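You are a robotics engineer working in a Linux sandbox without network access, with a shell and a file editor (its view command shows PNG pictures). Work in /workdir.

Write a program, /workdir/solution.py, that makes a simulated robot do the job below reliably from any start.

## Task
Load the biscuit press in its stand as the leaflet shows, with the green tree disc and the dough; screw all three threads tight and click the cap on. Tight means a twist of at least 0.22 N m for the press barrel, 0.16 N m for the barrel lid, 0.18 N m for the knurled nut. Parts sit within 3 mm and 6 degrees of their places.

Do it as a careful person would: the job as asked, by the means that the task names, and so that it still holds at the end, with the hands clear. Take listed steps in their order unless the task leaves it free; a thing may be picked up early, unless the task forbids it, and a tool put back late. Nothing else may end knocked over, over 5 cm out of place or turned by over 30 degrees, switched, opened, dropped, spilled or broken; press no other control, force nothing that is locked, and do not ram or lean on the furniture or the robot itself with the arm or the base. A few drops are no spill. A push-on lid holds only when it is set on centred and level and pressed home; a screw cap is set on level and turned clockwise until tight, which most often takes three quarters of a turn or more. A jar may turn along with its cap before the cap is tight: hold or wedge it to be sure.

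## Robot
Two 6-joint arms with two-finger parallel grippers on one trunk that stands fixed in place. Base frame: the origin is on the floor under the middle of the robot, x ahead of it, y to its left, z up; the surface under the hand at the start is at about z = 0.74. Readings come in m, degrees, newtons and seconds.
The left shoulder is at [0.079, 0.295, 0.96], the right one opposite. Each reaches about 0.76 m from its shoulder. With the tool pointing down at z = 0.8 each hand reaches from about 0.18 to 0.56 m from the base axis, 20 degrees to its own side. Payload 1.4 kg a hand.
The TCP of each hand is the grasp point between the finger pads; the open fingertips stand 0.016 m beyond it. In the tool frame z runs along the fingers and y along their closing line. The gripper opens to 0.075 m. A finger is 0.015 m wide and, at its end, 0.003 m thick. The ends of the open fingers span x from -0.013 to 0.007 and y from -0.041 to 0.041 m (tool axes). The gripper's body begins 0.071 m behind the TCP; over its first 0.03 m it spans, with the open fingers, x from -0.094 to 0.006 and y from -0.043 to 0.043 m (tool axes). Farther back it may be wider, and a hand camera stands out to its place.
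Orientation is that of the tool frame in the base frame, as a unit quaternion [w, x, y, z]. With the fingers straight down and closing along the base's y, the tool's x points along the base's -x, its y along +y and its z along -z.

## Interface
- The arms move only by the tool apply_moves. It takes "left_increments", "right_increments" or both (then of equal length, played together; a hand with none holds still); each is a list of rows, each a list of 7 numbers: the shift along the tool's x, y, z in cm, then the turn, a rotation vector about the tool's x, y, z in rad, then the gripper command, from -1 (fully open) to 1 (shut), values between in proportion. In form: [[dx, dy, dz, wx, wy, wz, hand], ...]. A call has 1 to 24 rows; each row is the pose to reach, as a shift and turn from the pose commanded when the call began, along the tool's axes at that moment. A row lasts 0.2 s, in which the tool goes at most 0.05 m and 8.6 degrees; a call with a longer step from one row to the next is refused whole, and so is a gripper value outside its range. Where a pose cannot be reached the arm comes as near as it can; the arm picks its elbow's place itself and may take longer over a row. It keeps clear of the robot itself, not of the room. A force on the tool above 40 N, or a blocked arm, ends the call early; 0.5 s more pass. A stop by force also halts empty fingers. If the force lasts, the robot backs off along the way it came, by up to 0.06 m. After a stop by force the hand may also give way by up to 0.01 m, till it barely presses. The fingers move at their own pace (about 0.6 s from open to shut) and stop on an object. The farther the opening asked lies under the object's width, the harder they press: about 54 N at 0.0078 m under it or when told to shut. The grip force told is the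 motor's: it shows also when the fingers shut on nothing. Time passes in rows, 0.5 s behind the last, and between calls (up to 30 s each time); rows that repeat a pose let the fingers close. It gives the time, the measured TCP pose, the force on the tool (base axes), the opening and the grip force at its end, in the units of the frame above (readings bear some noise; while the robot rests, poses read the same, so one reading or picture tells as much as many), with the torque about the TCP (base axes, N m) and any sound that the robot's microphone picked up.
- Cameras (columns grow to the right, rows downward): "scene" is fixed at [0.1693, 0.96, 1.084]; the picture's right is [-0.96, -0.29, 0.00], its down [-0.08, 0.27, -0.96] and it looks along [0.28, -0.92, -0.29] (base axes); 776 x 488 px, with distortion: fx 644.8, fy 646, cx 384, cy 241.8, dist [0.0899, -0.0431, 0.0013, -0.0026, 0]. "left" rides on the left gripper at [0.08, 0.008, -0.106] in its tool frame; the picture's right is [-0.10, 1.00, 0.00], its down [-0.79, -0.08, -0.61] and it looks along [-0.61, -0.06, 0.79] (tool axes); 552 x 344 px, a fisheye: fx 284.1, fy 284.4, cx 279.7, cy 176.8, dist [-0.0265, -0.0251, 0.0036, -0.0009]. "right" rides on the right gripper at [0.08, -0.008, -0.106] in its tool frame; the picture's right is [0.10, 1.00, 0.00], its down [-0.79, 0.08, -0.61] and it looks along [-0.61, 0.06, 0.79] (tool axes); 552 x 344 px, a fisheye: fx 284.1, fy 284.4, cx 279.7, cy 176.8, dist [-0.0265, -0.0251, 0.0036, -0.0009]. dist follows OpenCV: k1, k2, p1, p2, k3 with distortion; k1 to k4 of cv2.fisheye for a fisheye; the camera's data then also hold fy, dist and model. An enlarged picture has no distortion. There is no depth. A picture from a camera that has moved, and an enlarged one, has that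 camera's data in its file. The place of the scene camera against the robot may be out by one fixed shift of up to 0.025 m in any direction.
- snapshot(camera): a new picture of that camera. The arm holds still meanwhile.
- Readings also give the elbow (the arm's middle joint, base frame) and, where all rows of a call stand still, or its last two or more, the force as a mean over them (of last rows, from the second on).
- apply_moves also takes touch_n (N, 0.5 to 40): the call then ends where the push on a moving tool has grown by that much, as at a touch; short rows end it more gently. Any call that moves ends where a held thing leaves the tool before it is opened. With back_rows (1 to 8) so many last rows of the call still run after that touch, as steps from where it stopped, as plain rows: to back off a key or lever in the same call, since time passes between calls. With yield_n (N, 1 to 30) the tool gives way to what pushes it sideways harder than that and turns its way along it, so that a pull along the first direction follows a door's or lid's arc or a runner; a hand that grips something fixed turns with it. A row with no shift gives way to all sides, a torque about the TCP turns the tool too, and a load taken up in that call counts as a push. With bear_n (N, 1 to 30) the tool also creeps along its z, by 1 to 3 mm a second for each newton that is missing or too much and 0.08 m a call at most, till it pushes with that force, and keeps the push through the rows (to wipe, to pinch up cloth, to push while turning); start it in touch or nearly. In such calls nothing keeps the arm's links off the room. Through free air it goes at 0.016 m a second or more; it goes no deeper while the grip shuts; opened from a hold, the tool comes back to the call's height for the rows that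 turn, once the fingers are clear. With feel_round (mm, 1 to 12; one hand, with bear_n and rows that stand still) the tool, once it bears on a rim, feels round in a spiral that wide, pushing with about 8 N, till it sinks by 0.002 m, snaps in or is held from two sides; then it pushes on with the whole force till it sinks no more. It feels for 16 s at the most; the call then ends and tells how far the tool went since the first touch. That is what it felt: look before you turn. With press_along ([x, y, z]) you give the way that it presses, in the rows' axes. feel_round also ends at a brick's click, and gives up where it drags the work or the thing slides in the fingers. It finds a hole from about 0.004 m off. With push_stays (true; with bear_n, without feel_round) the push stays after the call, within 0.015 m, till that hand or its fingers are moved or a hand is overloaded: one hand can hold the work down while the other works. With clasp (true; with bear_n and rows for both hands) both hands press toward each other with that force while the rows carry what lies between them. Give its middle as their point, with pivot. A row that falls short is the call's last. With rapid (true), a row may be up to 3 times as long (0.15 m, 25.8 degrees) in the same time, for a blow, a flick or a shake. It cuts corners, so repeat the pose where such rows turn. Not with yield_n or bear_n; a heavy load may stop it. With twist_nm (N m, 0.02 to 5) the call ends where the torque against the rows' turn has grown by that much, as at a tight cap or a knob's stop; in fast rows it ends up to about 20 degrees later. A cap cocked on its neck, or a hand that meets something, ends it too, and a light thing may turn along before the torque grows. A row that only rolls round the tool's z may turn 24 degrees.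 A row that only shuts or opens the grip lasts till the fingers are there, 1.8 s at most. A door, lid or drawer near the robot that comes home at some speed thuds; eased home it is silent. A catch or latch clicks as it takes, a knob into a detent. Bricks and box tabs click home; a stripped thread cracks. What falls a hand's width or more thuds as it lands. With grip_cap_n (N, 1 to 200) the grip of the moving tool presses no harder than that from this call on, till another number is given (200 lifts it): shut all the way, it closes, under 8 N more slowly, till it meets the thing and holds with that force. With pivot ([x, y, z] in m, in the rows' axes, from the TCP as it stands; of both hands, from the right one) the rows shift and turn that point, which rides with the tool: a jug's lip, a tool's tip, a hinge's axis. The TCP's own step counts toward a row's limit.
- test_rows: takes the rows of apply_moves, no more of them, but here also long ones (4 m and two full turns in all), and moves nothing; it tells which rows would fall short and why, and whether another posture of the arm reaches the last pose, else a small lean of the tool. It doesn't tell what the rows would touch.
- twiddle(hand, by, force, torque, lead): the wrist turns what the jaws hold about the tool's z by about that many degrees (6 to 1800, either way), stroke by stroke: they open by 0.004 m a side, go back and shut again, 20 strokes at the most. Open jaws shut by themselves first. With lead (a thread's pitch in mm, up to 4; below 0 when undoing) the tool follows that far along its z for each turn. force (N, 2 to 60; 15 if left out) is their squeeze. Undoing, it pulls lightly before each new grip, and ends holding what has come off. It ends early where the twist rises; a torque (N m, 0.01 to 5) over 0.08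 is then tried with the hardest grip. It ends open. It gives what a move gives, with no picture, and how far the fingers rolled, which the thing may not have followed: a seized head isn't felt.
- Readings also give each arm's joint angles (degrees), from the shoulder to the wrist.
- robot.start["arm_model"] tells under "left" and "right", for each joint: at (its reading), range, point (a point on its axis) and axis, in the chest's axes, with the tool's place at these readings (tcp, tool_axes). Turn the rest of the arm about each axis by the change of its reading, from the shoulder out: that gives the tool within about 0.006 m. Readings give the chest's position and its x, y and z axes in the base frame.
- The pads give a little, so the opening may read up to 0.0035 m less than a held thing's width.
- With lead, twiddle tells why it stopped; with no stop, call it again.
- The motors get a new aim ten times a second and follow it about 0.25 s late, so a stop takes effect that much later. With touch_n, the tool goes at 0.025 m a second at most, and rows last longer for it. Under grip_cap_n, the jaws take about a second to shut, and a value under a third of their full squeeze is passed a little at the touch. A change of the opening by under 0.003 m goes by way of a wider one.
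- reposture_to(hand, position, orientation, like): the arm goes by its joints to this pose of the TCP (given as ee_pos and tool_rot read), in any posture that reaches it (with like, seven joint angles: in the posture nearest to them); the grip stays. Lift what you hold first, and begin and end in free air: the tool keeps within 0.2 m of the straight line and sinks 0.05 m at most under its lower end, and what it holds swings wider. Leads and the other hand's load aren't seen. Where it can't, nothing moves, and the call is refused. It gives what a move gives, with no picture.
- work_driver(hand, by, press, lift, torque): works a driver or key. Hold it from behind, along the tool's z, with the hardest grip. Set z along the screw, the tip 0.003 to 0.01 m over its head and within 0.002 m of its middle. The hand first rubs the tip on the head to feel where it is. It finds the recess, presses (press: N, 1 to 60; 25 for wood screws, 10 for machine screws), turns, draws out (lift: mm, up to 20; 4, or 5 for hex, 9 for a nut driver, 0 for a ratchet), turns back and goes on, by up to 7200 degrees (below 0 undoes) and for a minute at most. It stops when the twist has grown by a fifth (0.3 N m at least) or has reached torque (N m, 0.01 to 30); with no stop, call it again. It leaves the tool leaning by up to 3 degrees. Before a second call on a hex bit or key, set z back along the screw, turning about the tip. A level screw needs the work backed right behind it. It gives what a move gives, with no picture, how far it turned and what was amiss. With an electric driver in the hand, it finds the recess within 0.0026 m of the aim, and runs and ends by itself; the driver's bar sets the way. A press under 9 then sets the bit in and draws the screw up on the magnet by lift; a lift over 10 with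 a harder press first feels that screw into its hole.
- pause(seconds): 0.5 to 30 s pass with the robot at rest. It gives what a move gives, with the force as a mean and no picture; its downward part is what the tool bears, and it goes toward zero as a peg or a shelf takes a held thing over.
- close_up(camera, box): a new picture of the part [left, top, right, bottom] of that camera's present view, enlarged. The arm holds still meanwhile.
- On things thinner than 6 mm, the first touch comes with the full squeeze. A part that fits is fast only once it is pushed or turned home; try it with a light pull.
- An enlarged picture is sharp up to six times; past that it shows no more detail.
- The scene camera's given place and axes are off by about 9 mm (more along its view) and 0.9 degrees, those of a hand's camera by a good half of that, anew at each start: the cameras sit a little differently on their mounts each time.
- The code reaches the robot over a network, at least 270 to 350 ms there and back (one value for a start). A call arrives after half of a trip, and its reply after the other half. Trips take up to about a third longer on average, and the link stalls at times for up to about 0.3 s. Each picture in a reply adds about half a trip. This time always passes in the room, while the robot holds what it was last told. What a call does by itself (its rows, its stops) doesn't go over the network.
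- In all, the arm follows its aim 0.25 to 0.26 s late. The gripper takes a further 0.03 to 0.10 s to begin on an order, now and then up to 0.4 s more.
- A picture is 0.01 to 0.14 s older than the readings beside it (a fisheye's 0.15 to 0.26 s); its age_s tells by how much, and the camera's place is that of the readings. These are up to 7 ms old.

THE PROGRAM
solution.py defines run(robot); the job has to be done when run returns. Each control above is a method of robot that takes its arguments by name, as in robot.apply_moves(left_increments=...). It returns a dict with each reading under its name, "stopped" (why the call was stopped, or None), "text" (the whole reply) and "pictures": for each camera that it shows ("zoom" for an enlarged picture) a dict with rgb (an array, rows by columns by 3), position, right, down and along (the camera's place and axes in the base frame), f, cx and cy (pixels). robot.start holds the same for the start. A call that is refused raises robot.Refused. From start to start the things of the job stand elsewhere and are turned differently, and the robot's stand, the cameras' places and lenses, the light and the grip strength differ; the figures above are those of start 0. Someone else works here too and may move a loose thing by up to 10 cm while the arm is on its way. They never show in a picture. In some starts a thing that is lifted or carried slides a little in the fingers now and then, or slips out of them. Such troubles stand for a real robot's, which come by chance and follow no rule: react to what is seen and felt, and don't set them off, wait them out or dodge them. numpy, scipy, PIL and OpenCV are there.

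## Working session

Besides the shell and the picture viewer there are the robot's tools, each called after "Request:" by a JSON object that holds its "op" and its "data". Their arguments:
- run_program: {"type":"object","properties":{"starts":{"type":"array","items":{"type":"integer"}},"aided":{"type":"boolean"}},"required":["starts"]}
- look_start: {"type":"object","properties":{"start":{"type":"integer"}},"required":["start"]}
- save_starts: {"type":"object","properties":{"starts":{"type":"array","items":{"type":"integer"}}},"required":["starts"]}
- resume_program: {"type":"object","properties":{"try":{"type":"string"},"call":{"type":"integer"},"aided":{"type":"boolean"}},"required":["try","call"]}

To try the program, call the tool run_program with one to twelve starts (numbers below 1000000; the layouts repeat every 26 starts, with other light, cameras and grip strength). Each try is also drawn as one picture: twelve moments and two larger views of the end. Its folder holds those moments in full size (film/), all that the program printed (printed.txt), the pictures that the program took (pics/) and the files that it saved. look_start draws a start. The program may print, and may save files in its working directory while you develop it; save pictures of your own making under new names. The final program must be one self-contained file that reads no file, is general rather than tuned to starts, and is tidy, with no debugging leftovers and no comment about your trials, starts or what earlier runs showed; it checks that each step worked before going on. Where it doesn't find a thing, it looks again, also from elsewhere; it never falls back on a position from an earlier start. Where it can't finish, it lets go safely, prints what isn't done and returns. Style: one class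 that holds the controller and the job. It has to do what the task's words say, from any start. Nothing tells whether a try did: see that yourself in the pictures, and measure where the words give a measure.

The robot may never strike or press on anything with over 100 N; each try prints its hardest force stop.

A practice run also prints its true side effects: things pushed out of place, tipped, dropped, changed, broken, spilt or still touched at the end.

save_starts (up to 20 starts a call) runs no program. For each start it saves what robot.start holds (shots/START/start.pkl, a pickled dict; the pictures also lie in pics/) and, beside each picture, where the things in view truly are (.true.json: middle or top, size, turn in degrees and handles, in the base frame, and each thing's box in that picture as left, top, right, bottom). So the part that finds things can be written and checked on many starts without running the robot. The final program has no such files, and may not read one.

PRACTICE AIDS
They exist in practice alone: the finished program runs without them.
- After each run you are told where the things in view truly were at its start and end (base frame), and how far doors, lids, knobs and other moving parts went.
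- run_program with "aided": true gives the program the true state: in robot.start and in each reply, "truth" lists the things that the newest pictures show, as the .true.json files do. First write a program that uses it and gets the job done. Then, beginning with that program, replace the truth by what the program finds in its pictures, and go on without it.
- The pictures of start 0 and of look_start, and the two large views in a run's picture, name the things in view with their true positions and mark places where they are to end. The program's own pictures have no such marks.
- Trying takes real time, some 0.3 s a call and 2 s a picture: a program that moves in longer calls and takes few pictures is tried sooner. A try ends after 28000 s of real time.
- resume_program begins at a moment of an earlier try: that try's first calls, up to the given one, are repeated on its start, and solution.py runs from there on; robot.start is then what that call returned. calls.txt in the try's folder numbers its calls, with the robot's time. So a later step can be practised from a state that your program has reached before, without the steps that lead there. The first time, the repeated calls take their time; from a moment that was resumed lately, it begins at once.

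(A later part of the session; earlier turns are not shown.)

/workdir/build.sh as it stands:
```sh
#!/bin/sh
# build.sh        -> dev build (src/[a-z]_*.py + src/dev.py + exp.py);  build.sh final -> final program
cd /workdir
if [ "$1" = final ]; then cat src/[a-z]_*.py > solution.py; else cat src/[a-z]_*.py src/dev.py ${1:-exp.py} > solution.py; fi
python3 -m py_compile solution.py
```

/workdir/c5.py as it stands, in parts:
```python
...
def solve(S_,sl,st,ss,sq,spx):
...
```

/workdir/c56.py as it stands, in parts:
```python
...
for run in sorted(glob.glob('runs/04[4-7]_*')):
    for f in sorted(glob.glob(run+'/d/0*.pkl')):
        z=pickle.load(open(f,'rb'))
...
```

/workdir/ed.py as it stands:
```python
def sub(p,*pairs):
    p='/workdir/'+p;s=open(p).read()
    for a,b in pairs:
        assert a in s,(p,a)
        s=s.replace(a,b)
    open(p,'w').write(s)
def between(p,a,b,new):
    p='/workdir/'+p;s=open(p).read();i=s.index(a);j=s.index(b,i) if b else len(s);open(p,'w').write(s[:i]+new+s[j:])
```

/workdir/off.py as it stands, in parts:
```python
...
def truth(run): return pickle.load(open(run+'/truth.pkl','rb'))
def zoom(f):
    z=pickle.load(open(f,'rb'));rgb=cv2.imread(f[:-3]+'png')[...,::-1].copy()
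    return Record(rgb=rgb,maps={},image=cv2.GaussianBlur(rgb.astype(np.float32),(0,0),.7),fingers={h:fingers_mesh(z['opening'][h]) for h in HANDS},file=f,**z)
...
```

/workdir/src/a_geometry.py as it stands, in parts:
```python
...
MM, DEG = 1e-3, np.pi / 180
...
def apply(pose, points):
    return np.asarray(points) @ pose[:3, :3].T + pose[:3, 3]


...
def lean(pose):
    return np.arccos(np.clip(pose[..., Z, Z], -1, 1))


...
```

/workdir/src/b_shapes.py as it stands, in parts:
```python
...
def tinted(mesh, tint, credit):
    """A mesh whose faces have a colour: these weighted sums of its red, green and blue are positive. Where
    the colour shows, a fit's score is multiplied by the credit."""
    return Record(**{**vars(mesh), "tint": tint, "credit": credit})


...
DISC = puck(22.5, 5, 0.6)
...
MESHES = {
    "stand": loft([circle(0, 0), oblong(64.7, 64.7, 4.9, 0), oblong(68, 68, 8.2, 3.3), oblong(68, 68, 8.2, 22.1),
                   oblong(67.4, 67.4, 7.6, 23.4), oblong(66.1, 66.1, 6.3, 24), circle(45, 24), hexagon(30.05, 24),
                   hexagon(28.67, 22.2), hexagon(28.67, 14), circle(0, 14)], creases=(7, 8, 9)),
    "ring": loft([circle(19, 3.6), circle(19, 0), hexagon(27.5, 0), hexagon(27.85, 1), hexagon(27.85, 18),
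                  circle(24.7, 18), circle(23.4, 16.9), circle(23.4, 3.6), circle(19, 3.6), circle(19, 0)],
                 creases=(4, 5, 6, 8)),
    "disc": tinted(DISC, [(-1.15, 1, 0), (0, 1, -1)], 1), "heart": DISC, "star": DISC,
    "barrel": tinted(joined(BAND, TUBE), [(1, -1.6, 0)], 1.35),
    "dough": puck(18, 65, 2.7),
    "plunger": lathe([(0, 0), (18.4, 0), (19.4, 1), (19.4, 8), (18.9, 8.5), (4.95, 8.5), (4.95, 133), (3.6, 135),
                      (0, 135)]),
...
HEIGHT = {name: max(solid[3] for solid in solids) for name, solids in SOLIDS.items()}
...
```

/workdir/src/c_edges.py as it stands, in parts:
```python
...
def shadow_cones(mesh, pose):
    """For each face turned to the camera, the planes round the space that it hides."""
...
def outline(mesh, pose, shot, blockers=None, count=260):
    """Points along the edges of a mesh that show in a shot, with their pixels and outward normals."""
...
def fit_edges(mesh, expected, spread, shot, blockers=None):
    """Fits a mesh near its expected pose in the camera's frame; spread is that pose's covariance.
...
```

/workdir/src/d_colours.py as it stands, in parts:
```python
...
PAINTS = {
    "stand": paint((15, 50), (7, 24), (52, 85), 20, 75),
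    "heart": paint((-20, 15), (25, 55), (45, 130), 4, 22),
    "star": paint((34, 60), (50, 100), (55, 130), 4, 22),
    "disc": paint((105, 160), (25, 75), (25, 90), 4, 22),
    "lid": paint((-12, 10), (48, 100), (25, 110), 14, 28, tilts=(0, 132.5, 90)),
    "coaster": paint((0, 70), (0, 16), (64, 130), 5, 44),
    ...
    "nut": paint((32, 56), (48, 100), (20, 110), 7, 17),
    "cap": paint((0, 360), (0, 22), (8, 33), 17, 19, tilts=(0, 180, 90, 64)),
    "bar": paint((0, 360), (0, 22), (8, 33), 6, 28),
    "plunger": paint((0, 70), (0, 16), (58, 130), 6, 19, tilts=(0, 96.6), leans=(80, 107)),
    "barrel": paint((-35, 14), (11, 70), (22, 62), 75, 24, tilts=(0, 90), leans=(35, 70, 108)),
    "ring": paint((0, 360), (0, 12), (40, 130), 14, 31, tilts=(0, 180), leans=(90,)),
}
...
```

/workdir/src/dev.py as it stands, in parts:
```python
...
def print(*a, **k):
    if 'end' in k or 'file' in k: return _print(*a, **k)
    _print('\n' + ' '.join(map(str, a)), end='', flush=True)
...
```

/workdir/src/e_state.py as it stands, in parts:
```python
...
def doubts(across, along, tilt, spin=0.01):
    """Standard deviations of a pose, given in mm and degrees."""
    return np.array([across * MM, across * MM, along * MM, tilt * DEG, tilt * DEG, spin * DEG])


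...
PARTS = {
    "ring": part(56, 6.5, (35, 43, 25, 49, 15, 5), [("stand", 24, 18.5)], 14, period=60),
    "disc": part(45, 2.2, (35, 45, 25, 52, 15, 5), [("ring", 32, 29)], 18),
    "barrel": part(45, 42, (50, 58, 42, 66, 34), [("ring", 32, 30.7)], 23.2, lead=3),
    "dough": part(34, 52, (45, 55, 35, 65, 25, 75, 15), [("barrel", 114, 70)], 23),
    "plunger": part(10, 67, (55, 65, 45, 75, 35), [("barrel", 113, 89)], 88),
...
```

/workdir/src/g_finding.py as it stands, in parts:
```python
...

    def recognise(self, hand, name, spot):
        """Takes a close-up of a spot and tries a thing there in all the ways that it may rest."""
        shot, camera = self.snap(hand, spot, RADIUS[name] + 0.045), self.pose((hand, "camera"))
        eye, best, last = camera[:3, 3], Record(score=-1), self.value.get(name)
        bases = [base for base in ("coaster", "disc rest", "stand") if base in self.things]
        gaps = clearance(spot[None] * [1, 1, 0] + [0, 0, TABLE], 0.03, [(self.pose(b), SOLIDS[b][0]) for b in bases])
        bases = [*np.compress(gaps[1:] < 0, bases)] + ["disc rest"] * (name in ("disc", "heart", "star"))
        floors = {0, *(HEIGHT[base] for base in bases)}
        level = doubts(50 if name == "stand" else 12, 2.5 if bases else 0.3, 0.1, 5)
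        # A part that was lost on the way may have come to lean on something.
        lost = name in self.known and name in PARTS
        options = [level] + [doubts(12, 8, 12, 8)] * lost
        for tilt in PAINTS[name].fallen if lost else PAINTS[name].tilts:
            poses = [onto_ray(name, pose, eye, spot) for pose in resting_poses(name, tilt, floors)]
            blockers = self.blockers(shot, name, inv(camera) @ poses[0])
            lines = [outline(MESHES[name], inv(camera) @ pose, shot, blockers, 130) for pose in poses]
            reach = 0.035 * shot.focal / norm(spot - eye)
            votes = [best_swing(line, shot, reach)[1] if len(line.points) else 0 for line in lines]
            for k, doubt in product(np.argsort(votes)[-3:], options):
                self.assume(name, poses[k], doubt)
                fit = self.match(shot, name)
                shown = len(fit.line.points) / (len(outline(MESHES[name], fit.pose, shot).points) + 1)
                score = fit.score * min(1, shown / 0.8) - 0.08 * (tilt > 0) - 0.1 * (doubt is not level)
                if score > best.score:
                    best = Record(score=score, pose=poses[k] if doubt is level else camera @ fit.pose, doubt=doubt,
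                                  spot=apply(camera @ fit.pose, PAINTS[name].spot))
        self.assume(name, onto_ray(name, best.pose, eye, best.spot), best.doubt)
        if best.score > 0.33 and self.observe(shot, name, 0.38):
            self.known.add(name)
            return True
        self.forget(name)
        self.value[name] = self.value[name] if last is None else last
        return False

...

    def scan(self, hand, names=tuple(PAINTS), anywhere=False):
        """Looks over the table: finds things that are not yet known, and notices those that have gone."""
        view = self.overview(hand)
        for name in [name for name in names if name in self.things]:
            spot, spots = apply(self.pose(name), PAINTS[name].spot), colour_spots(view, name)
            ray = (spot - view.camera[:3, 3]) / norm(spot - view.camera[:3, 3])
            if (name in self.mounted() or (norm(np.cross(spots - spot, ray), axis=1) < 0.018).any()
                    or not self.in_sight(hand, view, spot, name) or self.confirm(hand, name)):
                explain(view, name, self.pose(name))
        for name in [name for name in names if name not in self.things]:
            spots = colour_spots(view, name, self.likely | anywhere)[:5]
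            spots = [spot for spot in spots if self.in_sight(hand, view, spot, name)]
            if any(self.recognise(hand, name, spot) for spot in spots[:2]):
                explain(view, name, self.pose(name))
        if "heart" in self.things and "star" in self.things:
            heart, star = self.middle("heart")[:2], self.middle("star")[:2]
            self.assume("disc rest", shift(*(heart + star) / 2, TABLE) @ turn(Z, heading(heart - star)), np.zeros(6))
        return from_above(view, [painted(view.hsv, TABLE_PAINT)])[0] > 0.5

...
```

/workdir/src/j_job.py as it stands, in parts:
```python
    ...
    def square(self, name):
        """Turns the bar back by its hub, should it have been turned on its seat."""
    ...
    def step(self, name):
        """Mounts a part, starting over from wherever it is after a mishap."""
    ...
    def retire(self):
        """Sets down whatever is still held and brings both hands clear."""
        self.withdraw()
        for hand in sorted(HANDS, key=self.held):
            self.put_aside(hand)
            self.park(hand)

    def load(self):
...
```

View /workdir/v/a.png

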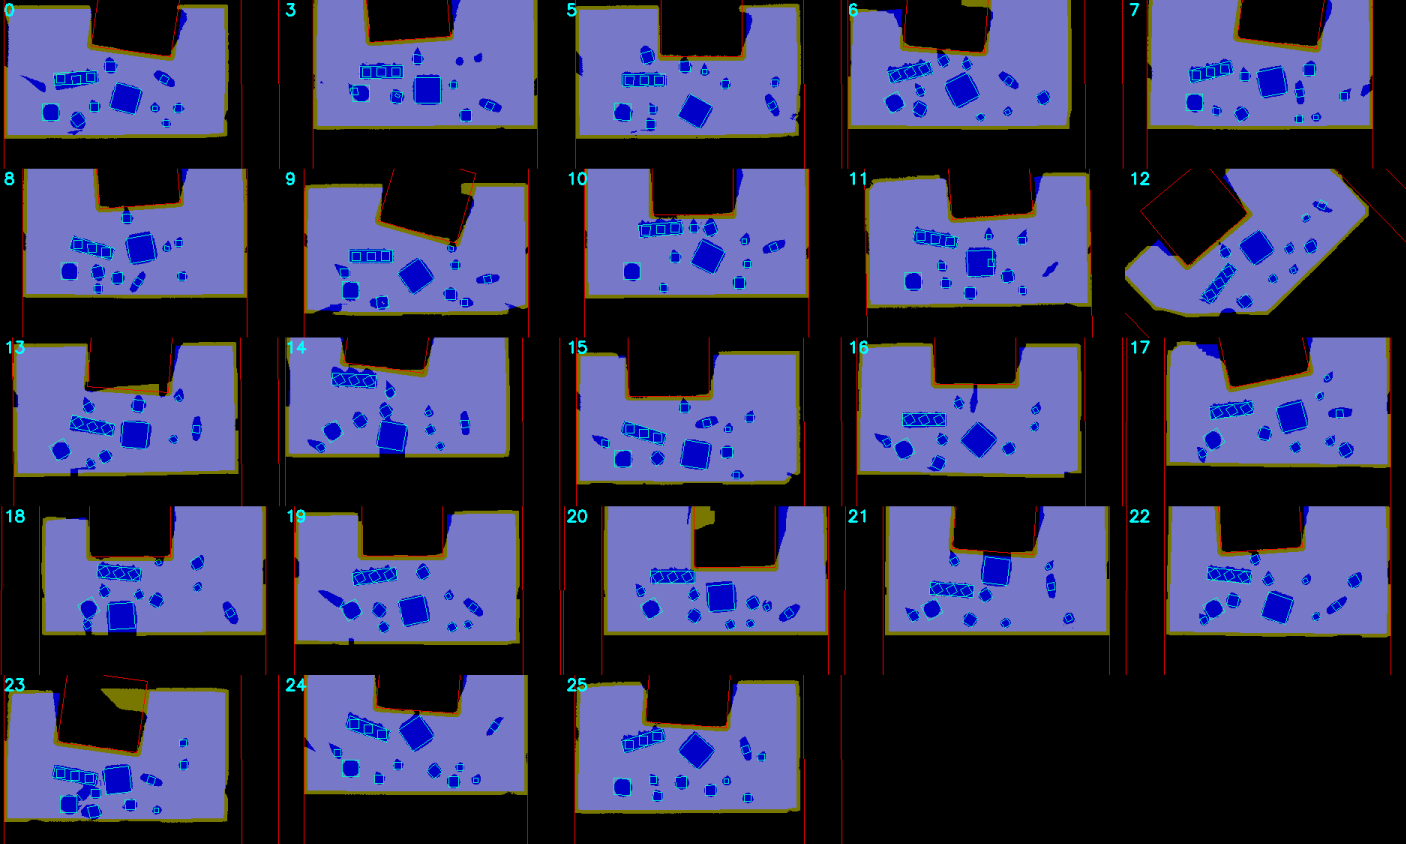

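```bash
cd /workdir && export OMP_NUM_THREADS=1 OPENBLAS_NUM_THREADS=1 && cat > c62.py <<'EOF'
from off import *
from collections import defaultdict
good=defaultdict(list);bad=[];N=0
for f in sorted(glob.glob('runs/0%s_*/state_ring.pkl'%sys.argv[1])):
    n0=pickle.load(open(f,'rb'))[0];r=os.path.dirname(f);N+=1
    for g in sorted(glob.glob(r+'/d/0*.pkl')):
        if int(g[-8:-4])>min(n0,80): break
        z=pickle.load(open(g,'rb'))
        for n,fit in z['fits'].items():
            if n in PAINTS and n!='stand' and fit['ok'] and n in z['truth']:
                p=apply(z['poses'][n],[0,0,HEIGHT[n]/2]);e=norm(p-z['truth'][n]['centre'])
                if e>.035:
                    near=min(z['truth'],key=lambda m:norm((p-z['truth'][m]['centre'])[:2]));bad.append(g)
                    print(r[5:].replace('_start',':'),g[-6:-4],n,'%.2f'%fit['score'],'t%.0f'%(lean(z['poses'][n])/DEG),'on',near,'%.0f'%(norm((p-z['truth'][near]['centre'])[:2])*1e3),end=' | ')
                else: good[n].append(fit['score'])
print(N)
for n,s in good.items(): print(n,len(s),np.percentile(s,[0,10,50]),end='; ')
pickle.dump(bad,open('bad.pkl','wb'))
EOF
python3 c62.py '4[2-9]'; echo; sed -n '/^def best_swing/,$p' src/c_edges.py
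```

```text
044:103 36 dough 0.44 t90 on star 13 | 047:159 30 cap 0.43 t64 on ring 2 | 047:159 32 plunger 0.56 t97 on disc 168 | 047:159 45 plunger 0.51 t0 on star 200 | 047:167 64 bar 0.65 t0 on stand 58 | 047:167 67 bar 0.49 t0 on stand 58 | 047:168 31 star 0.47 t0 on disc 6 | 047:168 38 star 0.39 t0 on disc 8 | 048:169 30 plunger 0.64 t97 on barrel 138 | 049:194 31 star 0.46 t0 on disc 6 | 049:194 37 star 0.40 t0 on disc 8 | 049:195 29 plunger 0.61 t97 on barrel 137 | 049:198 38 bar 0.40 t0 on dough 307 | 37
cap 36 [0.52 0.61 0.7 ]; bar 35 [0.48 0.54 0.62]; plunger 36 [0.53 0.55 0.71]; heart 41 [0.54 0.71 0.79]; star 44 [0.42 0.65 0.8 ]; disc 39 [0.72 0.78 0.87]; coaster 38 [0.42 0.56 0.64]; dough 35 [0.65 0.68 0.77]; nut 40 [0.45 0.55 0.67]; barrel 46 [0.34 0.4  0.57]; lid 40 [0.56 0.65 0.72]; ring 44 [0.43 0.53 0.58]; 
def best_swing(line, shot, reach):
    """The turn about the camera, up to so many pixels, that lays an outline best on the edges, and
    how well it lies then."""
    cell = 4
    cells = int(reach / cell) + 1
    size = 2 * cells + 1
    votes = np.zeros((size, size), np.float32)
    direction = np.round(heading(line.normals) / (np.pi / 8)).astype(int) % 8
    for k, score in enumerate(edge_maps(shot, cell)):
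        score = np.pad(score, cells + 1)
        for x, y in np.round(line.pixels[direction == k] / cell).astype(int) + 1:
            votes += score[y:y + size, x:x + size]
    slide = (np.array(np.unravel_index(votes.argmax(), votes.shape))[::-1] - cells) * cell
    a, b = (np.append(line.pixels.mean(0) + offset - shot.centre, shot.focal) for offset in (0, slide))
    return as_pose([0, 0, 0, *np.cross(a, b) / norm(a) / norm(b)]), votes.max() / (len(direction) + 10)


def fit_edges(mesh, expected, spread, shot, blockers=None):
    """Fits a mesh near its expected pose in the camera's frame; spread is that pose's covariance.
    Where that leaves much room, the best of several starts is taken."""
    best = Record(pose=expected, score=0, surprise=0, line=outline(mesh, expected, shot, blockers))
    if len(best.line.points) < 25:
        return best
    slopes = pixel_slopes(best.line, expected, shot)
    doubt = 3.5 * np.sqrt((slopes @ spread * slopes).sum(1).max())
    scale = MM * shot.focal / norm(expected[:3, 3])
    reaches = np.maximum([16, 8, 4, 3], 1.4 * scale)
    draws = np.random.default_rng(0).multivariate_normal(np.zeros(6), 2 * spread, 8)
    for tried, draw in enumerate(np.r_[np.zeros((2, 6)), np.c_[draws, -draws].reshape(-1, 6)][:int(doubt / 4) + 2]):
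        pose = expected @ as_pose(draw)
        line = outline(mesh, pose, shot, blockers)
        if tried and len(line.points):
            pose = best_swing(line, shot, np.clip(doubt, 3.5 * scale, 250))[0] @ pose
        fit = refine(mesh, pose, expected, inv(spread), shot, blockers, reaches[int(doubt < 8):])
        if fit and fit.score - fit.surprise / 300 > best.score - best.surprise / 300:
            best = fit
        if best.score > 0.68:
            break
    return best


def refine(mesh, pose, expected, prior, shot, blockers, reaches):
    """Draws a mesh's outline onto the edges within so many pixels, ever more narrowly."""
    for reach in reaches:
        line = outline(mesh, pose, shot, blockers)
        if len(line.points) < 25:
            return None
        places, strength = edge_peaks(shot.image, line, reach)
        quality = strength ** 2 / (strength ** 2 + 9) * np.sqrt(strength / (strength.max(1, keepdims=True) + 1e-6))
        for width in reach * np.array([0.7, 0.5, 0.35, 0.25, 0.2, 0.2]):
            moved = ((project(apply(pose, line.points), shot) - line.pixels) * line.normals).sum(1)
            misses = places - moved[:, None]
            weights = quality / (1 + (misses / width) ** 2) ** 2
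            chosen = np.arange(len(moved)), weights.argmax(1)
            slopes = pixel_slopes(line, pose, shot)
            weighted = slopes.T * weights[chosen] * 0.2 / width ** 2
            pull = weighted @ misses[chosen] - prior @ as_step(inv(expected) @ pose)
            pose = pose @ as_pose(np.linalg.solve(weighted @ slopes + prior, pull))
    step, score = as_step(inv(expected) @ pose), weights[chosen].mean()
    if len(mesh.tint):
        score *= colour_credit(mesh, pose, shot, blockers)
    return Record(pose=pose, score=score, line=line, weights=weights[chosen], step=step,
                  information=weighted @ slopes, surprise=step @ prior @ step)


def colour_credit(mesh, pose, shot, blockers):
    """A factor for a fit's score: 0 where the mesh's faces lack their colour, 1 where they are hidden."""
    corners = apply(pose, mesh.faces)
    middles, sizes = corners.mean(1), np.maximum(-np.linalg.det(corners), 0) ** 2
    pixels = project(middles, shot).round().astype(int)
    seen = ((pixels >= 0) & (pixels < shot.image.shape[1::-1])).all(1) & ~hidden(middles, blockers)
    coloured = (shot.image[pixels[seen, Y], pixels[seen, X]] @ np.transpose(mesh.tint) > 0).all(1)
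    shares = sizes[seen] / sizes.sum()
    return min((2 * shares @ coloured + 0.05) / (shares.sum() + 0.05), mesh.credit)


def pixel_slopes(line, pose, shot):
    """How far each outline point moves along its normal, in pixels, for a small step of the pose."""
    points = apply(pose, line.points)
    slope = np.c_[line.normals, -(line.normals * points[:, :2]).sum(1) / points[:, Z]] * shot.focal / points[:, 2:]
    slope = slope @ pose[:3, :3]
    return np.c_[slope, np.cross(line.points, slope)]
```

```bash
cd /workdir && export OMP_NUM_THREADS=1 OPENBLAS_NUM_THREADS=1 && cat > c63.py <<'EOF'
from off import *
from collections import defaultdict
good=defaultdict(list)
def weakest(fit):
    n=fit.line.normals;return np.linalg.eigvals(np.linalg.solve(n.T@n,n.T*fit.weights@n)).real.min()
fs=[g for f in sorted(glob.glob('runs/04[4-9]_*/state_ring.pkl')) for n0 in [pickle.load(open(f,'rb'))[0]] for g in sorted(glob.glob(os.path.dirname(f)+'/d/0*.pkl')) if 20<int(g[-8:-4])<=min(n0,80)]+['runs/049_start198/d/0420.png'[:-3]+'pkl']
for g in fs:
    z=zoom(g)
    for n,fit in z.fits.items():
        if n in PARTS and fit['ok'] and n in z.truth:
            e=norm(apply(z.poses[n],[0,0,HEIGHT[n]/2])-z.truth[n]['centre']);T=inv(z.camera)@z.poses[z.hand]
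            f=fit_edges(MESHES[n],fit['pose'],np.diag(doubts(.3,.3,.3,.3)**2),z,shadow_cones(z.fingers[z.hand],T))
            if not f.score: continue
            if e>.035: print(g[14:17],g[-7:-4],n,'%.2f %.2f'%(f.score,weakest(f)),end=' | ')
            else: good[n].append(weakest(f))
print()
for n,s in good.items(): print(n,len(s),np.percentile(s,[0,10,50]),end='; ')
EOF
python3 c63.py
```

```text
103 036 dough 0.45 0.30 | 159 030 cap 0.43 0.34 | 159 032 plunger 0.57 0.11 | 159 045 plunger 0.50 0.17 | 167 064 bar 0.23 0.11 | 167 067 bar 0.22 0.09 | 169 030 plunger 0.64 0.19 | 195 029 plunger 0.61 0.15 | 198 038 bar 0.40 0.06 | 198 420 bar 0.73 0.13 | 
disc 37 [0.4  0.71 0.83]; lid 38 [0.49 0.54 0.6 ]; nut 38 [0.38 0.5  0.63]; cap 34 [0.45 0.52 0.62]; bar 33 [0.45 0.47 0.56]; plunger 34 [0.49 0.52 0.63]; barrel 43 [0.21 0.33 0.42]; ring 42 [0.43 0.47 0.54]; dough 33 [0.27 0.39 0.7 ]; 
```

```bash
cd /workdir && export OMP_NUM_THREADS=1 OPENBLAS_NUM_THREADS=1 && cat > p.py <<'EOF'
from ed import *
sub('src/c_edges.py',('''def pixel_slopes(''','''def wholeness(mesh, fit, shot):
    """A factor for a fit's score that falls below 1 where much of the outline is hidden, or where only
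    edges that run one way agree."""
    if not fit.score:
        return 0
    normals = fit.line.normals
    weakest = np.linalg.eigvals(np.linalg.pinv(normals) * fit.weights @ normals).real.min()
    shown = len(normals) / (len(outline(mesh, fit.pose, shot).points) + 1)
    return min(1, shown / 0.8) * min(1, weakest / fit.weights.mean() / 0.6)


def pixel_slopes('''))
sub('src/g_finding.py',('''                shown = len(fit.line.points) / (len(outline(MESHES[name], fit.pose, shot).points) + 1)
                score = fit.score * min(1, shown / 0.8) -''','''                score = fit.score * wholeness(MESHES[name], fit, shot) -'''),
('def recognise(self, hand, name, spot):','def recognise(self, hand, name, spot, anyhow):'),
('PAINTS[name].fallen if lost else','PAINTS[name].fallen if lost or anyhow else'),
('if best.score > 0.33 and','if best.score > (0.33 if anyhow else 0.39) and'),
('anywhere','anyhow'),('self.recognise(hand, name, spot) for spot in spots[:2]','self.recognise(hand, name, spot, anyhow) for spot in spots[:3]'),
('''and notices those that have gone."""''','''and notices those that have gone.
        With anyhow, it also tries unlikely places and poses."""'''))
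sub('src/b_shapes.py',('''    "disc": tinted(DISC, [(-1.15, 1, 0), (0, 1, -1)], 1), "heart": DISC, "star": DISC,
''','''    "disc": tinted(DISC, [(-1.15, 1, 0), (0, 1, -1)], 1),
    "heart": tinted(DISC, [(1, -1, 0)], 1),
    "star": tinted(DISC, [(1, -0.9, 0)], 1),
'''))
sub('src/d_colours.py',('tilts=(0, 132.5, 90)','leans=(132.5, 90)'),('tilts=(0, 180, 90, 64)','leans=(180, 90, 64)'),
('tilts=(0, 96.6), leans=(80, 107)','leans=(96.6, 80, 107)'),('tilts=(0, 90), leans=(35, 70, 108)','leans=(90, 35, 70, 108)'),('tilts=(0, 180), leans=(90,)','leans=(180, 90)'))
EOF
python3 p.py && cat > e7.py <<'EOF'


def experiment(d):
    n = int(os.getcwd().split('start')[-1]); rng = np.random.default_rng(n); step = d.step; spec = PARTS['bar']; yaw = spec.yaw
    def told(tag):
        d.robot.snapshot(camera='left'); d.robot.snapshot(camera='right'); print('XX', tag, [d.robot.truth[k]['yaw'] for k in ('stand', 'barrel', 'lid', 'bar', 'nut')])
    def stepped(name):
        if name == 'bar' and n % 3 == 0: spec.yaw = yaw + rng.choice([-1, 1]) * rng.uniform(7, 40) * DEG; print('XX off by', round((spec.yaw - yaw) / DEG))
        step(name); spec.yaw = yaw
    d.step = stepped; d.load()
    if n % 3 == 1:
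        for off in (12, 0):
            told('before'); spec.yaw = yaw + off * DEG; d.square('bar')
        told('after'); d.retire()
EOF
./build.sh e7.py; python3 -c "print([(n,n%26,n%3) for n in (221,224,246,272,211,219,222,210,229,231,238,247)])"
```

```text
[(221, 13, 2), (224, 16, 2), (246, 12, 0), (272, 12, 2), (211, 3, 1), (219, 11, 0), (222, 14, 0), (210, 2, 0), (229, 21, 1), (231, 23, 0), (238, 4, 1), (247, 13, 1)]
```

Request:
{"op": "run_program", "data": {"starts": [221,224,246,272,211,219,222,210,229,231,238,209], "aided": true}}

```text
start 221: the program ran to its end; ended at 108 s after 63 calls; force stops 0; side effects: none; picture: runs/050_start221/film.png
truly, at the start (base frame, m): filling stand middle [0.426, 0.029, 0.752], turned -6.0 degrees; disc ring middle [0.584, 0.007, 0.749], turned -159.0 degrees; tree disc middle [0.475, 0.257, 0.76], turned -99.0 degrees; chilled dough roll middle [0.276, 0.268, 0.772], turned -7.0 degrees; press plunger middle [0.648, -0.122, 0.807], turned -86.0 degrees; finger bar middle [0.454, -0.299, 0.744], turned 175.0 degrees; press barrel middle [0.577, 0.272, 0.785], turned 103.0 degrees; barrel lid middle [0.314, 0.187, 0.757], turned -139.0 degrees; knurled nut middle [0.398, -0.177, 0.746], turned -139.0 degrees; push cap middle [0.622, -0.207, 0.753], turned -147.0 degrees; heart disc middle [0.462, 0.18, 0.76], turned -99.0 degrees; disc rest middle [0.475, 0.257, 0.749], turned -99.0 degrees; star disc middle [0.487, 0.333, 0.76], turned -99.0 degrees; dough coaster middle [0.35, 0.425, 0.743], turned -90.0 degrees
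truly, at the end (base frame, m): filling stand middle [0.426, 0.029, 0.752], turned -6.0 degrees; disc ring middle [0.584, 0.007, 0.749], turned -159.0 degrees; tree disc middle [0.475, 0.257, 0.76], turned -99.0 degrees; chilled dough roll middle [0.276, 0.268, 0.772], turned -7.0 degrees; press plunger middle [0.648, -0.122, 0.807], turned -86.0 degrees; finger bar middle [0.454, -0.299, 0.744], turned 175.0 degrees; press barrel middle [0.577, 0.272, 0.785], turned 103.0 degrees; barrel lid middle [0.314, 0.187, 0.757], turned -139.0 degrees; knurled nut middle [0.398, -0.177, 0.746], turned -139.0 degrees; push cap middle [0.622, -0.207, 0.753], turned -147.0 degrees; dough coaster middle [0.35, 0.425, 0.743], turned -90.0 degrees; star disc middle [0.487, 0.333, 0.76], turned -99.0 degrees; disc rest middle [0.475, 0.257, 0.749], turned -99.0 degrees; heart disc middle [0.462, 0.18, 0.76], turned -99.0 degrees
calls 63 pics 28 real 182 in calls 153

start 224: the program ran to its end; ended at 111 s after 63 calls; force stops 0; side effects: none; picture: runs/050_start224/film.png
truly, at the start (base frame, m): filling stand middle [0.4, 0.029, 0.752], turned 47.0 degrees; disc ring middle [0.277, 0.241, 0.749], turned -178.0 degrees; tree disc middle [0.508, 0.319, 0.76], turned -90.0 degrees; chilled dough roll middle [0.387, 0.514, 0.772], turned -31.0 degrees; press plunger middle [0.596, 0.135, 0.807], turned 140.0 degrees; finger bar middle [0.603, 0.057, 0.744], turned 173.0 degrees; press barrel middle [0.399, 0.221, 0.785], turned -138.0 degrees; barrel lid middle [0.358, -0.134, 0.757], turned 65.0 degrees; knurled nut middle [0.472, -0.269, 0.746], turned 114.0 degrees; push cap middle [0.562, -0.273, 0.753], turned 79.0 degrees; heart disc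 middle [0.508, 0.241, 0.76], turned -90.0 degrees; disc rest middle [0.508, 0.319, 0.749], turned -90.0 degrees; dough coaster middle [0.35, 0.425, 0.743], turned -90.0 degrees; star disc middle [0.508, 0.397, 0.76], turned -90.0 degrees
truly, at the end (base frame, m): filling stand middle [0.4, 0.029, 0.752], turned 47.0 degrees; disc ring middle [0.277, 0.241, 0.749], turned -178.0 degrees; tree disc middle [0.508, 0.319, 0.76], turned -90.0 degrees; chilled dough roll middle [0.387, 0.514, 0.772], turned -31.0 degrees; press plunger middle [0.596, 0.135, 0.807], turned 140.0 degrees; finger bar middle [0.603, 0.057, 0.744], turned 173.0 degrees; press barrel middle [0.399, 0.221, 0.785], turned -138.0 degrees; barrel lid middle [0.358, -0.134, 0.757], turned 65.0 degrees; knurled nut middle [0.472, -0.269, 0.746], turned 114.0 degrees; push cap middle [0.562, -0.273, 0.753], turned 79.0 degrees; dough coaster middle [0.35, 0.425, 0.743], turned -90.0 degrees; star disc middle [0.508, 0.397, 0.76], turned -90.0 degrees; disc rest middle [0.508, 0.319, 0.749], turned -90.0 degrees; heart disc middle [0.508, 0.241, 0.76], turned -90.0 degrees
calls 63 pics 28 real 184 in calls 157

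start 246: the program ran to its end; ended at 115 s after 66 calls; force stops 0; side effects: none; picture: runs/050_start246/film.png
truly, at the start (base frame, m): filling stand middle [0.527, 0.046, 0.752], turned 35.0 degrees; disc ring middle [0.242, 0.108, 0.749], turned -139.0 degrees; tree disc middle [0.338, 0.245, 0.76], turned -38.0 degrees; chilled dough roll middle [0.36, -0.041, 0.772], turned 122.0 degrees; press plunger middle [0.519, -0.13, 0.807], turned 11.0 degrees; finger bar middle [0.754, -0.304, 0.744], turned 64.0 degrees; press barrel middle [0.5, 0.213, 0.785], turned -54.0 degrees; barrel lid middle [0.529, -0.243, 0.757], turned 101.0 degrees; knurled nut middle [0.685, -0.214, 0.746], turned 110.0 degrees; push cap middle [0.406, -0.152, 0.753], turned -76.0 degrees; heart disc middle [0.4, 0.197, 0.76], turned -38.0 degrees; disc rest middle [0.338, 0.245, 0.749], turned -38.0 degrees; star disc middle [0.277, 0.294, 0.76], turned -38.0 degrees; dough coaster middle [0.159, 0.194, 0.743], turned -45.0 degrees; biscuit press leaflet middle [0.643, 0.32, 0.873], turned -48.0 degrees
truly, at the end (base frame, m): filling stand middle [0.527, 0.046, 0.752], turned 35.0 degrees; disc ring middle [0.242, 0.108, 0.749], turned -139.0 degrees; tree disc middle [0.338, 0.245, 0.76], turned -38.0 degrees; chilled dough roll middle [0.36, -0.041, 0.772], turned 122.0 degrees; press plunger middle [0.519, -0.13, 0.807], turned 11.0 degrees; finger bar middle [0.754, -0.304, 0.744], turned 64.0 degrees; press barrel middle [0.5, 0.213, 0.785], turned -54.0 degrees; barrel lid middle [0.529, -0.243, 0.757], turned 101.0 degrees; knurled nut middle [0.685, -0.214, 0.746], turned 110.0 degrees; push cap middle [0.406, -0.152, 0.753], turned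 -76.0 degrees; star disc middle [0.277, 0.294, 0.76], turned -38.0 degrees; disc rest middle [0.338, 0.245, 0.749], turned -38.0 degrees; heart disc middle [0.4, 0.197, 0.76], turned -38.0 degrees; dough coaster middle [0.159, 0.194, 0.743], turned -45.0 degrees; biscuit press leaflet middle [0.643, 0.32, 0.873], turned -48.0 degrees
calls 66 pics 31 real 206 in calls 162

start 272: the program ran to its end; ended at 119 s after 69 calls; force stops 0; side effects: none; picture: runs/050_start272/film.png
truly, at the start (base frame, m): filling stand middle [0.527, 0.046, 0.752], turned 35.0 degrees; disc ring middle [0.242, 0.108, 0.749], turned -139.0 degrees; tree disc middle [0.338, 0.245, 0.76], turned -38.0 degrees; chilled dough roll middle [0.36, -0.041, 0.772], turned 122.0 degrees; press plunger middle [0.519, -0.13, 0.807], turned 11.0 degrees; finger bar middle [0.754, -0.304, 0.744], turned 64.0 degrees; press barrel middle [0.5, 0.213, 0.785], turned -54.0 degrees; barrel lid middle [0.529, -0.243, 0.757], turned 101.0 degrees; knurled nut middle [0.685, -0.214, 0.746], turned 110.0 degrees; push cap middle [0.406, -0.152, 0.753], turned -76.0 degrees; heart disc middle [0.4, 0.197, 0.76], turned -38.0 degrees; disc rest middle [0.338, 0.245, 0.749], turned -38.0 degrees; star disc middle [0.277, 0.294, 0.76], turned -38.0 degrees; dough coaster middle [0.159, 0.194, 0.743], turned -45.0 degrees; biscuit press leaflet middle [0.643, 0.32, 0.873], turned -48.0 degrees
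truly, at the end (base frame, m): filling stand middle [0.527, 0.046, 0.752], turned 35.0 degrees; disc ring middle [0.242, 0.108, 0.749], turned -139.0 degrees; tree disc middle [0.338, 0.245, 0.76], turned -38.0 degrees; chilled dough roll middle [0.36, -0.041, 0.772], turned 122.0 degrees; press plunger middle [0.519, -0.13, 0.807], turned 11.0 degrees; finger bar middle [0.754, -0.304, 0.744], turned 64.0 degrees; press barrel middle [0.5, 0.213, 0.785], turned -54.0 degrees; barrel lid middle [0.529, -0.243, 0.757], turned 101.0 degrees; knurled nut middle [0.685, -0.214, 0.746], turned 110.0 degrees; push cap middle [0.406, -0.152, 0.753], turned -76.0 degrees; star disc middle [0.277, 0.294, 0.76], turned -38.0 degrees; disc rest middle [0.338, 0.245, 0.749], turned -38.0 degrees; heart disc middle [0.4, 0.197, 0.76], turned -38.0 degrees; dough coaster middle [0.159, 0.194, 0.743], turned -45.0 degrees; biscuit press leaflet middle [0.643, 0.32, 0.873], turned -48.0 degrees
calls 69 pics 34 real 209 in calls 172

start 211: the program ran to its end; ended at 235 s after 98 calls; force stops 0; side effects: none; picture: runs/050_start211/film.png
truly, at the start (base frame, m): filling stand middle [0.465, -0.032, 0.752], turned -90.0 degrees; disc ring middle [0.43, 0.133, 0.749], turned 175.0 degrees; tree disc middle [0.563, 0.214, 0.76], turned -89.0 degrees; chilled dough roll middle [0.459, 0.359, 0.778], turned 121.0 degrees; press plunger middle [0.619, -0.2, 0.807], turned 54.0 degrees; finger bar middle [0.384, -0.364, 0.744], turned 69.0 degrees; press barrel middle [0.636, 0.019, 0.785], turned 100.0 degrees; barrel lid middle [0.33, -0.235, 0.757], turned 68.0 degrees; knurled nut middle [0.493, -0.169, 0.746], turned -54.0 degrees; push cap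 middle [0.633, -0.297, 0.753], turned -157.0 degrees; dough coaster middle [0.451, 0.322, 0.743], turned -71.0 degrees; star disc middle [0.563, 0.292, 0.76], turned -89.0 degrees; heart disc middle [0.564, 0.136, 0.76], turned -89.0 degrees
truly, at the end (base frame, m): filling stand middle [0.465, -0.032, 0.752], turned -90.0 degrees; disc ring middle [0.43, 0.133, 0.749], turned 175.0 degrees; tree disc middle [0.563, 0.214, 0.76], turned -89.0 degrees; chilled dough roll middle [0.459, 0.359, 0.778], turned 121.0 degrees; press plunger middle [0.619, -0.2, 0.807], turned 54.0 degrees; finger bar middle [0.384, -0.364, 0.744], turned 69.0 degrees; press barrel middle [0.636, 0.019, 0.785], turned 100.0 degrees; barrel lid middle [0.33, -0.235, 0.757], turned 68.0 degrees; knurled nut middle [0.493, -0.169, 0.746], turned -54.0 degrees; push cap middle [0.633, -0.297, 0.753], turned -157.0 degrees; dough coaster middle [0.451, 0.322, 0.743], turned -71.0 degrees; star disc middle [0.563, 0.292, 0.76], turned -89.0 degrees; disc rest middle [0.563, 0.214, 0.749], turned -89.0 degrees
calls 98 pics 46 real 394 in calls 270

start 219: the program ran to its end; ended at 104 s after 64 calls; force stops 0; side effects: none; picture: runs/050_start219/film.png
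truly, at the start (base frame, m): filling stand middle [0.444, 0.018, 0.752], turned 90.0 degrees; disc ring middle [0.371, -0.129, 0.749], turned -175.0 degrees; tree disc middle [0.574, 0.254, 0.76], turned -101.0 degrees; chilled dough roll middle [0.426, 0.222, 0.772], turned -67.0 degrees; press plunger middle [0.558, -0.206, 0.807], turned -179.0 degrees; finger bar middle [0.405, -0.352, 0.744], turned 136.0 degrees; press barrel middle [0.334, 0.204, 0.785], turned 127.0 degrees; barrel lid middle [0.283, 0.073, 0.757], turned -37.0 degrees; knurled nut middle [0.293, -0.205, 0.746], turned 46.0 degrees; push cap middle [0.586, -0.03, 0.753], turned -93.0 degrees; dough coaster middle [0.35, 0.375, 0.743], turned -90.0 degrees; heart disc middle [0.559, 0.178, 0.76], turned -101.0 degrees; disc rest middle [0.574, 0.254, 0.749], turned -101.0 degrees; star disc middle [0.59, 0.331, 0.76], turned -101.0 degrees
truly, at the end (base frame, m): filling stand middle [0.444, 0.018, 0.752], turned 90.0 degrees; disc ring middle [0.371, -0.129, 0.749], turned -175.0 degrees; tree disc middle [0.574, 0.254, 0.76], turned -101.0 degrees; chilled dough roll middle [0.426, 0.222, 0.772], turned -67.0 degrees; press plunger middle [0.558, -0.206, 0.807], turned -179.0 degrees; finger bar middle [0.405, -0.352, 0.744], turned 136.0 degrees; press barrel middle [0.334, 0.204, 0.785], turned 127.0 degrees; barrel lid middle [0.283, 0.073, 0.757], turned -37.0 degrees; knurled nut middle [0.293, -0.205, 0.746], turned 46.0 degrees; push cap middle [0.586, -0.03, 0.753], turned -93.0 degrees; dough coaster middle [0.35, 0.375, 0.743], turned -90.0 degrees; star disc middle [0.59, 0.331, 0.76], turned -101.0 degrees; disc rest middle [0.574, 0.254, 0.749], turned -101.0 degrees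; heart disc middle [0.559, 0.178, 0.76], turned -101.0 degrees
calls 64 pics 28 real 177 in calls 147

start 222: the program ran to its end; ended at 116 s after 65 calls; force stops 0; side effects: none; picture: runs/050_start222/film.png
truly, at the start (base frame, m): filling stand middle [0.423, 0.158, 0.752], turned 80.0 degrees; disc ring middle [0.503, 0.326, 0.749], turned 36.0 degrees; tree disc middle [0.72, 0.36, 0.76], turned -93.0 degrees; chilled dough roll middle [0.362, 0.535, 0.772], turned -143.0 degrees; press plunger middle [0.453, -0.046, 0.807], turned -81.0 degrees; finger bar middle [0.486, -0.232, 0.744], turned -175.0 degrees; press barrel middle [0.653, 0.169, 0.785], turned -143.0 degrees; barrel lid middle [0.554, 0.19, 0.757], turned -159.0 degrees; knurled nut middle [0.368, -0.099, 0.746], turned 75.0 degrees; push cap middle [0.546, -0.037, 0.753], turned 178.0 degrees; dough coaster middle [0.45, 0.475, 0.743], turned -90.0 degrees
truly, at the end (base frame, m): filling stand middle [0.423, 0.158, 0.752], turned 80.0 degrees; disc ring middle [0.503, 0.326, 0.749], turned 36.0 degrees; tree disc middle [0.72, 0.36, 0.76], turned -93.0 degrees; chilled dough roll middle [0.362, 0.535, 0.772], turned -143.0 degrees; press plunger middle [0.453, -0.046, 0.807], turned -81.0 degrees; finger bar middle [0.486, -0.232, 0.744], turned -175.0 degrees; press barrel middle [0.653, 0.169, 0.785], turned -143.0 degrees; barrel lid middle [0.554, 0.19, 0.757], turned -159.0 degrees; knurled nut middle [0.368, -0.099, 0.746], turned 75.0 degrees; push cap middle [0.546, -0.037, 0.753], turned 178.0 degrees; dough coaster middle [0.45, 0.475, 0.743], turned -90.0 degrees
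calls 65 pics 30 real 185 in calls 148

start 210: the program ran to its end; ended at 115 s after 71 calls; force stops 0; side effects: none; picture: runs/050_start210/film.png
truly, at the start (base frame, m): filling stand middle [0.559, -0.082, 0.752], turned 12.0 degrees; disc ring middle [0.291, 0.077, 0.749], turned 6.0 degrees; tree disc middle [0.565, 0.187, 0.76], turned -95.0 degrees; chilled dough roll middle [0.283, 0.298, 0.778], turned -143.0 degrees; press plunger middle [0.594, -0.222, 0.807], turned -138.0 degrees; finger bar middle [0.38, 0.0, 0.744], turned -10.0 degrees; press barrel middle [0.452, 0.214, 0.785], turned -92.0 degrees; barrel lid middle [0.36, -0.142, 0.757], turned 153.0 degrees; knurled nut middle [0.387, -0.389, 0.746], turned 168.0 degrees; push cap middle [0.453, -0.213, 0.753], turned -80.0 degrees; dough coaster middle [0.322, 0.298, 0.743], turned -74.0 degrees; heart disc middle [0.558, 0.109, 0.76], turned -95.0 degrees; disc rest middle [0.565, 0.187, 0.749], turned -95.0 degrees; star disc middle [0.572, 0.265, 0.76], turned -95.0 degrees
truly, at the end (base frame, m): filling stand middle [0.559, -0.082, 0.752], turned 12.0 degrees; disc ring middle [0.291, 0.077, 0.749], turned 6.0 degrees; tree disc middle [0.565, 0.187, 0.76], turned -95.0 degrees; chilled dough roll middle [0.283, 0.298, 0.778], turned -143.0 degrees; press plunger middle [0.594, -0.222, 0.807], turned -138.0 degrees; finger bar middle [0.38, 0.0, 0.744], turned -10.0 degrees; press barrel middle [0.452, 0.214, 0.785], turned -92.0 degrees; barrel lid middle [0.36, -0.142, 0.757], turned 153.0 degrees; knurled nut middle [0.387, -0.389, 0.746], turned 168.0 degrees; push cap middle [0.453, -0.213, 0.753], turned -80.0 degrees; dough coaster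 middle [0.322, 0.298, 0.743], turned -74.0 degrees; star disc middle [0.572, 0.265, 0.76], turned -95.0 degrees; disc rest middle [0.565, 0.187, 0.749], turned -95.0 degrees
calls 71 pics 32 real 196 in calls 164

start 229: the program ran to its end; ended at 221 s after 91 calls; force stops 0; side effects: none; picture: runs/050_start229/film.png
truly, at the start (base frame, m): filling stand middle [0.6, -0.064, 0.752], turned -97.0 degrees; disc ring middle [0.343, 0.071, 0.749], turned 178.0 degrees; tree disc middle [0.501, 0.171, 0.76], turned -94.0 degrees; chilled dough roll middle [0.656, 0.157, 0.772], turned 101.0 degrees; press plunger middle [0.323, -0.109, 0.807], turned 69.0 degrees; finger bar middle [0.518, -0.356, 0.744], turned 7.0 degrees; press barrel middle [0.362, 0.372, 0.785], turned 113.0 degrees; barrel lid middle [0.472, -0.009, 0.757], turned 4.0 degrees; knurled nut middle [0.352, -0.448, 0.746], turned 9.0 degrees; push cap middle [0.626, -0.343, 0.753], turned 124.0 degrees; dough coaster middle [0.4, 0.275, 0.743], turned -90.0 degrees; star disc middle [0.506, 0.249, 0.76], turned -94.0 degrees; heart disc middle [0.495, 0.093, 0.76], turned -94.0 degrees; disc rest middle [0.501, 0.171, 0.749], turned -94.0 degrees
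truly, at the end (base frame, m): filling stand middle [0.6, -0.064, 0.752], turned -97.0 degrees; disc ring middle [0.343, 0.071, 0.749], turned 178.0 degrees; tree disc middle [0.501, 0.171, 0.76], turned -94.0 degrees; chilled dough roll middle [0.656, 0.157, 0.772], turned 101.0 degrees; press plunger middle [0.323, -0.109, 0.807], turned 69.0 degrees; finger bar middle [0.518, -0.356, 0.744], turned 7.0 degrees; press barrel middle [0.362, 0.372, 0.785], turned 113.0 degrees; barrel lid middle [0.472, -0.009, 0.757], turned 4.0 degrees; knurled nut middle [0.352, -0.448, 0.746], turned 9.0 degrees; push cap middle [0.626, -0.343, 0.753], turned 124.0 degrees; dough coaster middle [0.4, 0.275, 0.743], turned -90.0 degrees; star disc middle [0.506, 0.249, 0.76], turned -94.0 degrees; disc rest middle [0.501, 0.171, 0.749], turned -94.0 degrees; heart disc middle [0.495, 0.093, 0.76], turned -94.0 degrees
calls 91 pics 40 real 348 in calls 236

start 231: the program ran to its end; ended at 120 s after 70 calls; force stops 0; side effects: none; picture: runs/050_start231/film.png
truly, at the start (base frame, m): filling stand middle [0.387, 0.12, 0.752], turned 7.0 degrees; disc ring middle [0.22, 0.244, 0.749], turned -165.0 degrees; tree disc middle [0.41, 0.347, 0.76], turned -101.0 degrees; chilled dough roll middle [0.316, 0.297, 0.758], turned 39.0 degrees; press plunger middle [0.468, -0.233, 0.807], turned -20.0 degrees; finger bar middle [0.388, -0.061, 0.744], turned 70.0 degrees; press barrel middle [0.316, 0.237, 0.785], turned 2.0 degrees; barrel lid middle [0.257, 0.051, 0.757], turned -92.0 degrees; knurled nut middle [0.587, -0.227, 0.746], turned -133.0 degrees; push cap middle [0.228, -0.088, 0.753], turned 142.0 degrees; heart disc middle [0.395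, 0.271, 0.76], turned -101.0 degrees; disc rest middle [0.41, 0.347, 0.749], turned -101.0 degrees; star disc middle [0.425, 0.424, 0.76], turned -101.0 degrees; dough coaster middle [0.258, 0.38, 0.743], turned -113.0 degrees; biscuit press leaflet middle [0.66, 0.213, 0.873], turned -99.0 degrees
truly, at the end (base frame, m): filling stand middle [0.387, 0.12, 0.752], turned 7.0 degrees; disc ring middle [0.22, 0.244, 0.749], turned -165.0 degrees; tree disc middle [0.41, 0.347, 0.76], turned -101.0 degrees; chilled dough roll middle [0.316, 0.297, 0.758], turned 39.0 degrees; press plunger middle [0.468, -0.233, 0.807], turned -20.0 degrees; finger bar middle [0.388, -0.061, 0.744], turned 70.0 degrees; press barrel middle [0.316, 0.237, 0.785], turned 2.0 degrees; barrel lid middle [0.257, 0.051, 0.757], turned -92.0 degrees; knurled nut middle [0.587, -0.227, 0.746], turned -133.0 degrees; push cap middle [0.228, -0.088, 0.753], turned 142.0 degrees; dough coaster middle [0.258, 0.38, 0.743], turned -113.0 degrees; heart disc middle [0.395, 0.271, 0.76], turned -101.0 degrees; star disc middle [0.425, 0.424, 0.76], turned -101.0 degrees; disc rest middle [0.41, 0.347, 0.749], turned -101.0 degrees; biscuit press leaflet middle [0.66, 0.213, 0.873], turned -99.0 degrees
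calls 70 pics 34 real 201 in calls 167

start 238: the program ran to its end; ended at 216 s after 88 calls; force stops 0; side effects: none; picture: runs/050_start238/film.png
truly, at the start (base frame, m): filling stand middle [0.499, 0.074, 0.752], turned 48.0 degrees; disc ring middle [0.251, -0.029, 0.749], turned 4.0 degrees; tree disc middle [0.281, 0.238, 0.76], turned -32.0 degrees; chilled dough roll middle [0.272, 0.086, 0.772], turned -119.0 degrees; press plunger middle [0.473, -0.075, 0.807], turned 147.0 degrees; finger bar middle [0.596, -0.271, 0.744], turned 131.0 degrees; press barrel middle [0.502, 0.24, 0.785], turned -72.0 degrees; barrel lid middle [0.595, -0.111, 0.757], turned -161.0 degrees; knurled nut middle [0.693, -0.012, 0.746], turned -111.0 degrees; push cap middle [0.755, -0.137, 0.753], turned -9.0 degrees; heart disc middle [0.347, 0.196, 0.76], turned -32.0 degrees; disc rest middle [0.281, 0.238, 0.749], turned -32.0 degrees; star disc middle [0.216, 0.28, 0.76], turned -32.0 degrees; dough coaster middle [0.159, 0.194, 0.743], turned -45.0 degrees
truly, at the end (base frame, m): filling stand middle [0.499, 0.074, 0.752], turned 48.0 degrees; disc ring middle [0.251, -0.029, 0.749], turned 4.0 degrees; tree disc middle [0.281, 0.238, 0.76], turned -32.0 degrees; chilled dough roll middle [0.272, 0.086, 0.772], turned -119.0 degrees; press plunger middle [0.473, -0.075, 0.807], turned 147.0 degrees; finger bar middle [0.596, -0.271, 0.744], turned 131.0 degrees; press barrel middle [0.502, 0.24, 0.785], turned -72.0 degrees; barrel lid middle [0.595, -0.111, 0.757], turned -161.0 degrees; knurled nut middle [0.693, -0.012, 0.746], turned -111.0 degrees; push cap middle [0.755, -0.137, 0.753], turned -9.0 degrees; star disc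 middle [0.216, 0.28, 0.76], turned -32.0 degrees; disc rest middle [0.281, 0.238, 0.749], turned -32.0 degrees; heart disc middle [0.347, 0.196, 0.76], turned -32.0 degrees; dough coaster middle [0.159, 0.194, 0.743], turned -45.0 degrees
calls 88 pics 37 real 341 in calls 230

start 209: the program ran to its end; ended at 112 s after 66 calls; force stops 0; side effects: none; picture: runs/050_start209/film.png
truly, at the start (base frame, m): filling stand middle [0.392, 0.04, 0.752], turned 68.0 degrees; disc ring middle [0.661, 0.14, 0.749], turned -2.0 degrees; tree disc middle [0.57, 0.311, 0.76], turned -96.0 degrees; chilled dough roll middle [0.353, 0.415, 0.758], turned -146.0 degrees; press plunger middle [0.47, -0.084, 0.807], turned -177.0 degrees; finger bar middle [0.642, 0.017, 0.744], turned 114.0 degrees; press barrel middle [0.546, 0.138, 0.785], turned 150.0 degrees; barrel lid middle [0.546, 0.01, 0.757], turned 119.0 degrees; knurled nut middle [0.49, -0.38, 0.746], turned 164.0 degrees; push cap middle [0.548, -0.153, 0.753], turned -25.0 degrees; dough coaster middle [0.413, 0.333, 0.743], turned -124.0 degrees; heart disc middle [0.562, 0.234, 0.76], turned -96.0 degrees; disc rest middle [0.57, 0.311, 0.749], turned -96.0 degrees; star disc middle [0.577, 0.389, 0.76], turned -96.0 degrees
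truly, at the end (base frame, m): filling stand middle [0.392, 0.04, 0.752], turned 68.0 degrees; disc ring middle [0.661, 0.14, 0.749], turned -2.0 degrees; tree disc middle [0.57, 0.311, 0.76], turned -96.0 degrees; chilled dough roll middle [0.353, 0.415, 0.758], turned -146.0 degrees; press plunger middle [0.47, -0.084, 0.807], turned -177.0 degrees; finger bar middle [0.642, 0.017, 0.744], turned 114.0 degrees; press barrel middle [0.546, 0.138, 0.785], turned 150.0 degrees; barrel lid middle [0.546, 0.01, 0.757], turned 119.0 degrees; knurled nut middle [0.49, -0.38, 0.746], turned 164.0 degrees; push cap middle [0.548, -0.153, 0.753], turned -25.0 degrees; dough coaster middle [0.413, 0.333, 0.743], turned -124.0 degrees; star disc middle [0.577, 0.389, 0.76], turned -96.0 degrees; disc rest middle [0.57, 0.311, 0.749], turned -96.0 degrees; heart disc middle [0.562, 0.234, 0.76], turned -96.0 degrees
calls 66 pics 31 real 181 in calls 149
```

```bash
cd /workdir && tail -n 5 runs/050_start221/log.txt | cut -c1-200; echo; grep -ah "Stopped" runs/050*/log.txt | sort | uniq -c | cut -c1-200
```

```text
   #58 wide right
   #60 wide right
   #62 wide right
== checkpoint ring call 62 time 102.3 real 178
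Stopped: Can't get local object 'experiment.<locals>.stepped'. Not done: ring, disc, barrel, dough, plunger, lid, bar, nut, cap.

     12 Stopped: Can't get local object 'experiment.<locals>.stepped'. Not done: ring, disc, barrel, dough, plunger, lid, bar, nut, cap.
```

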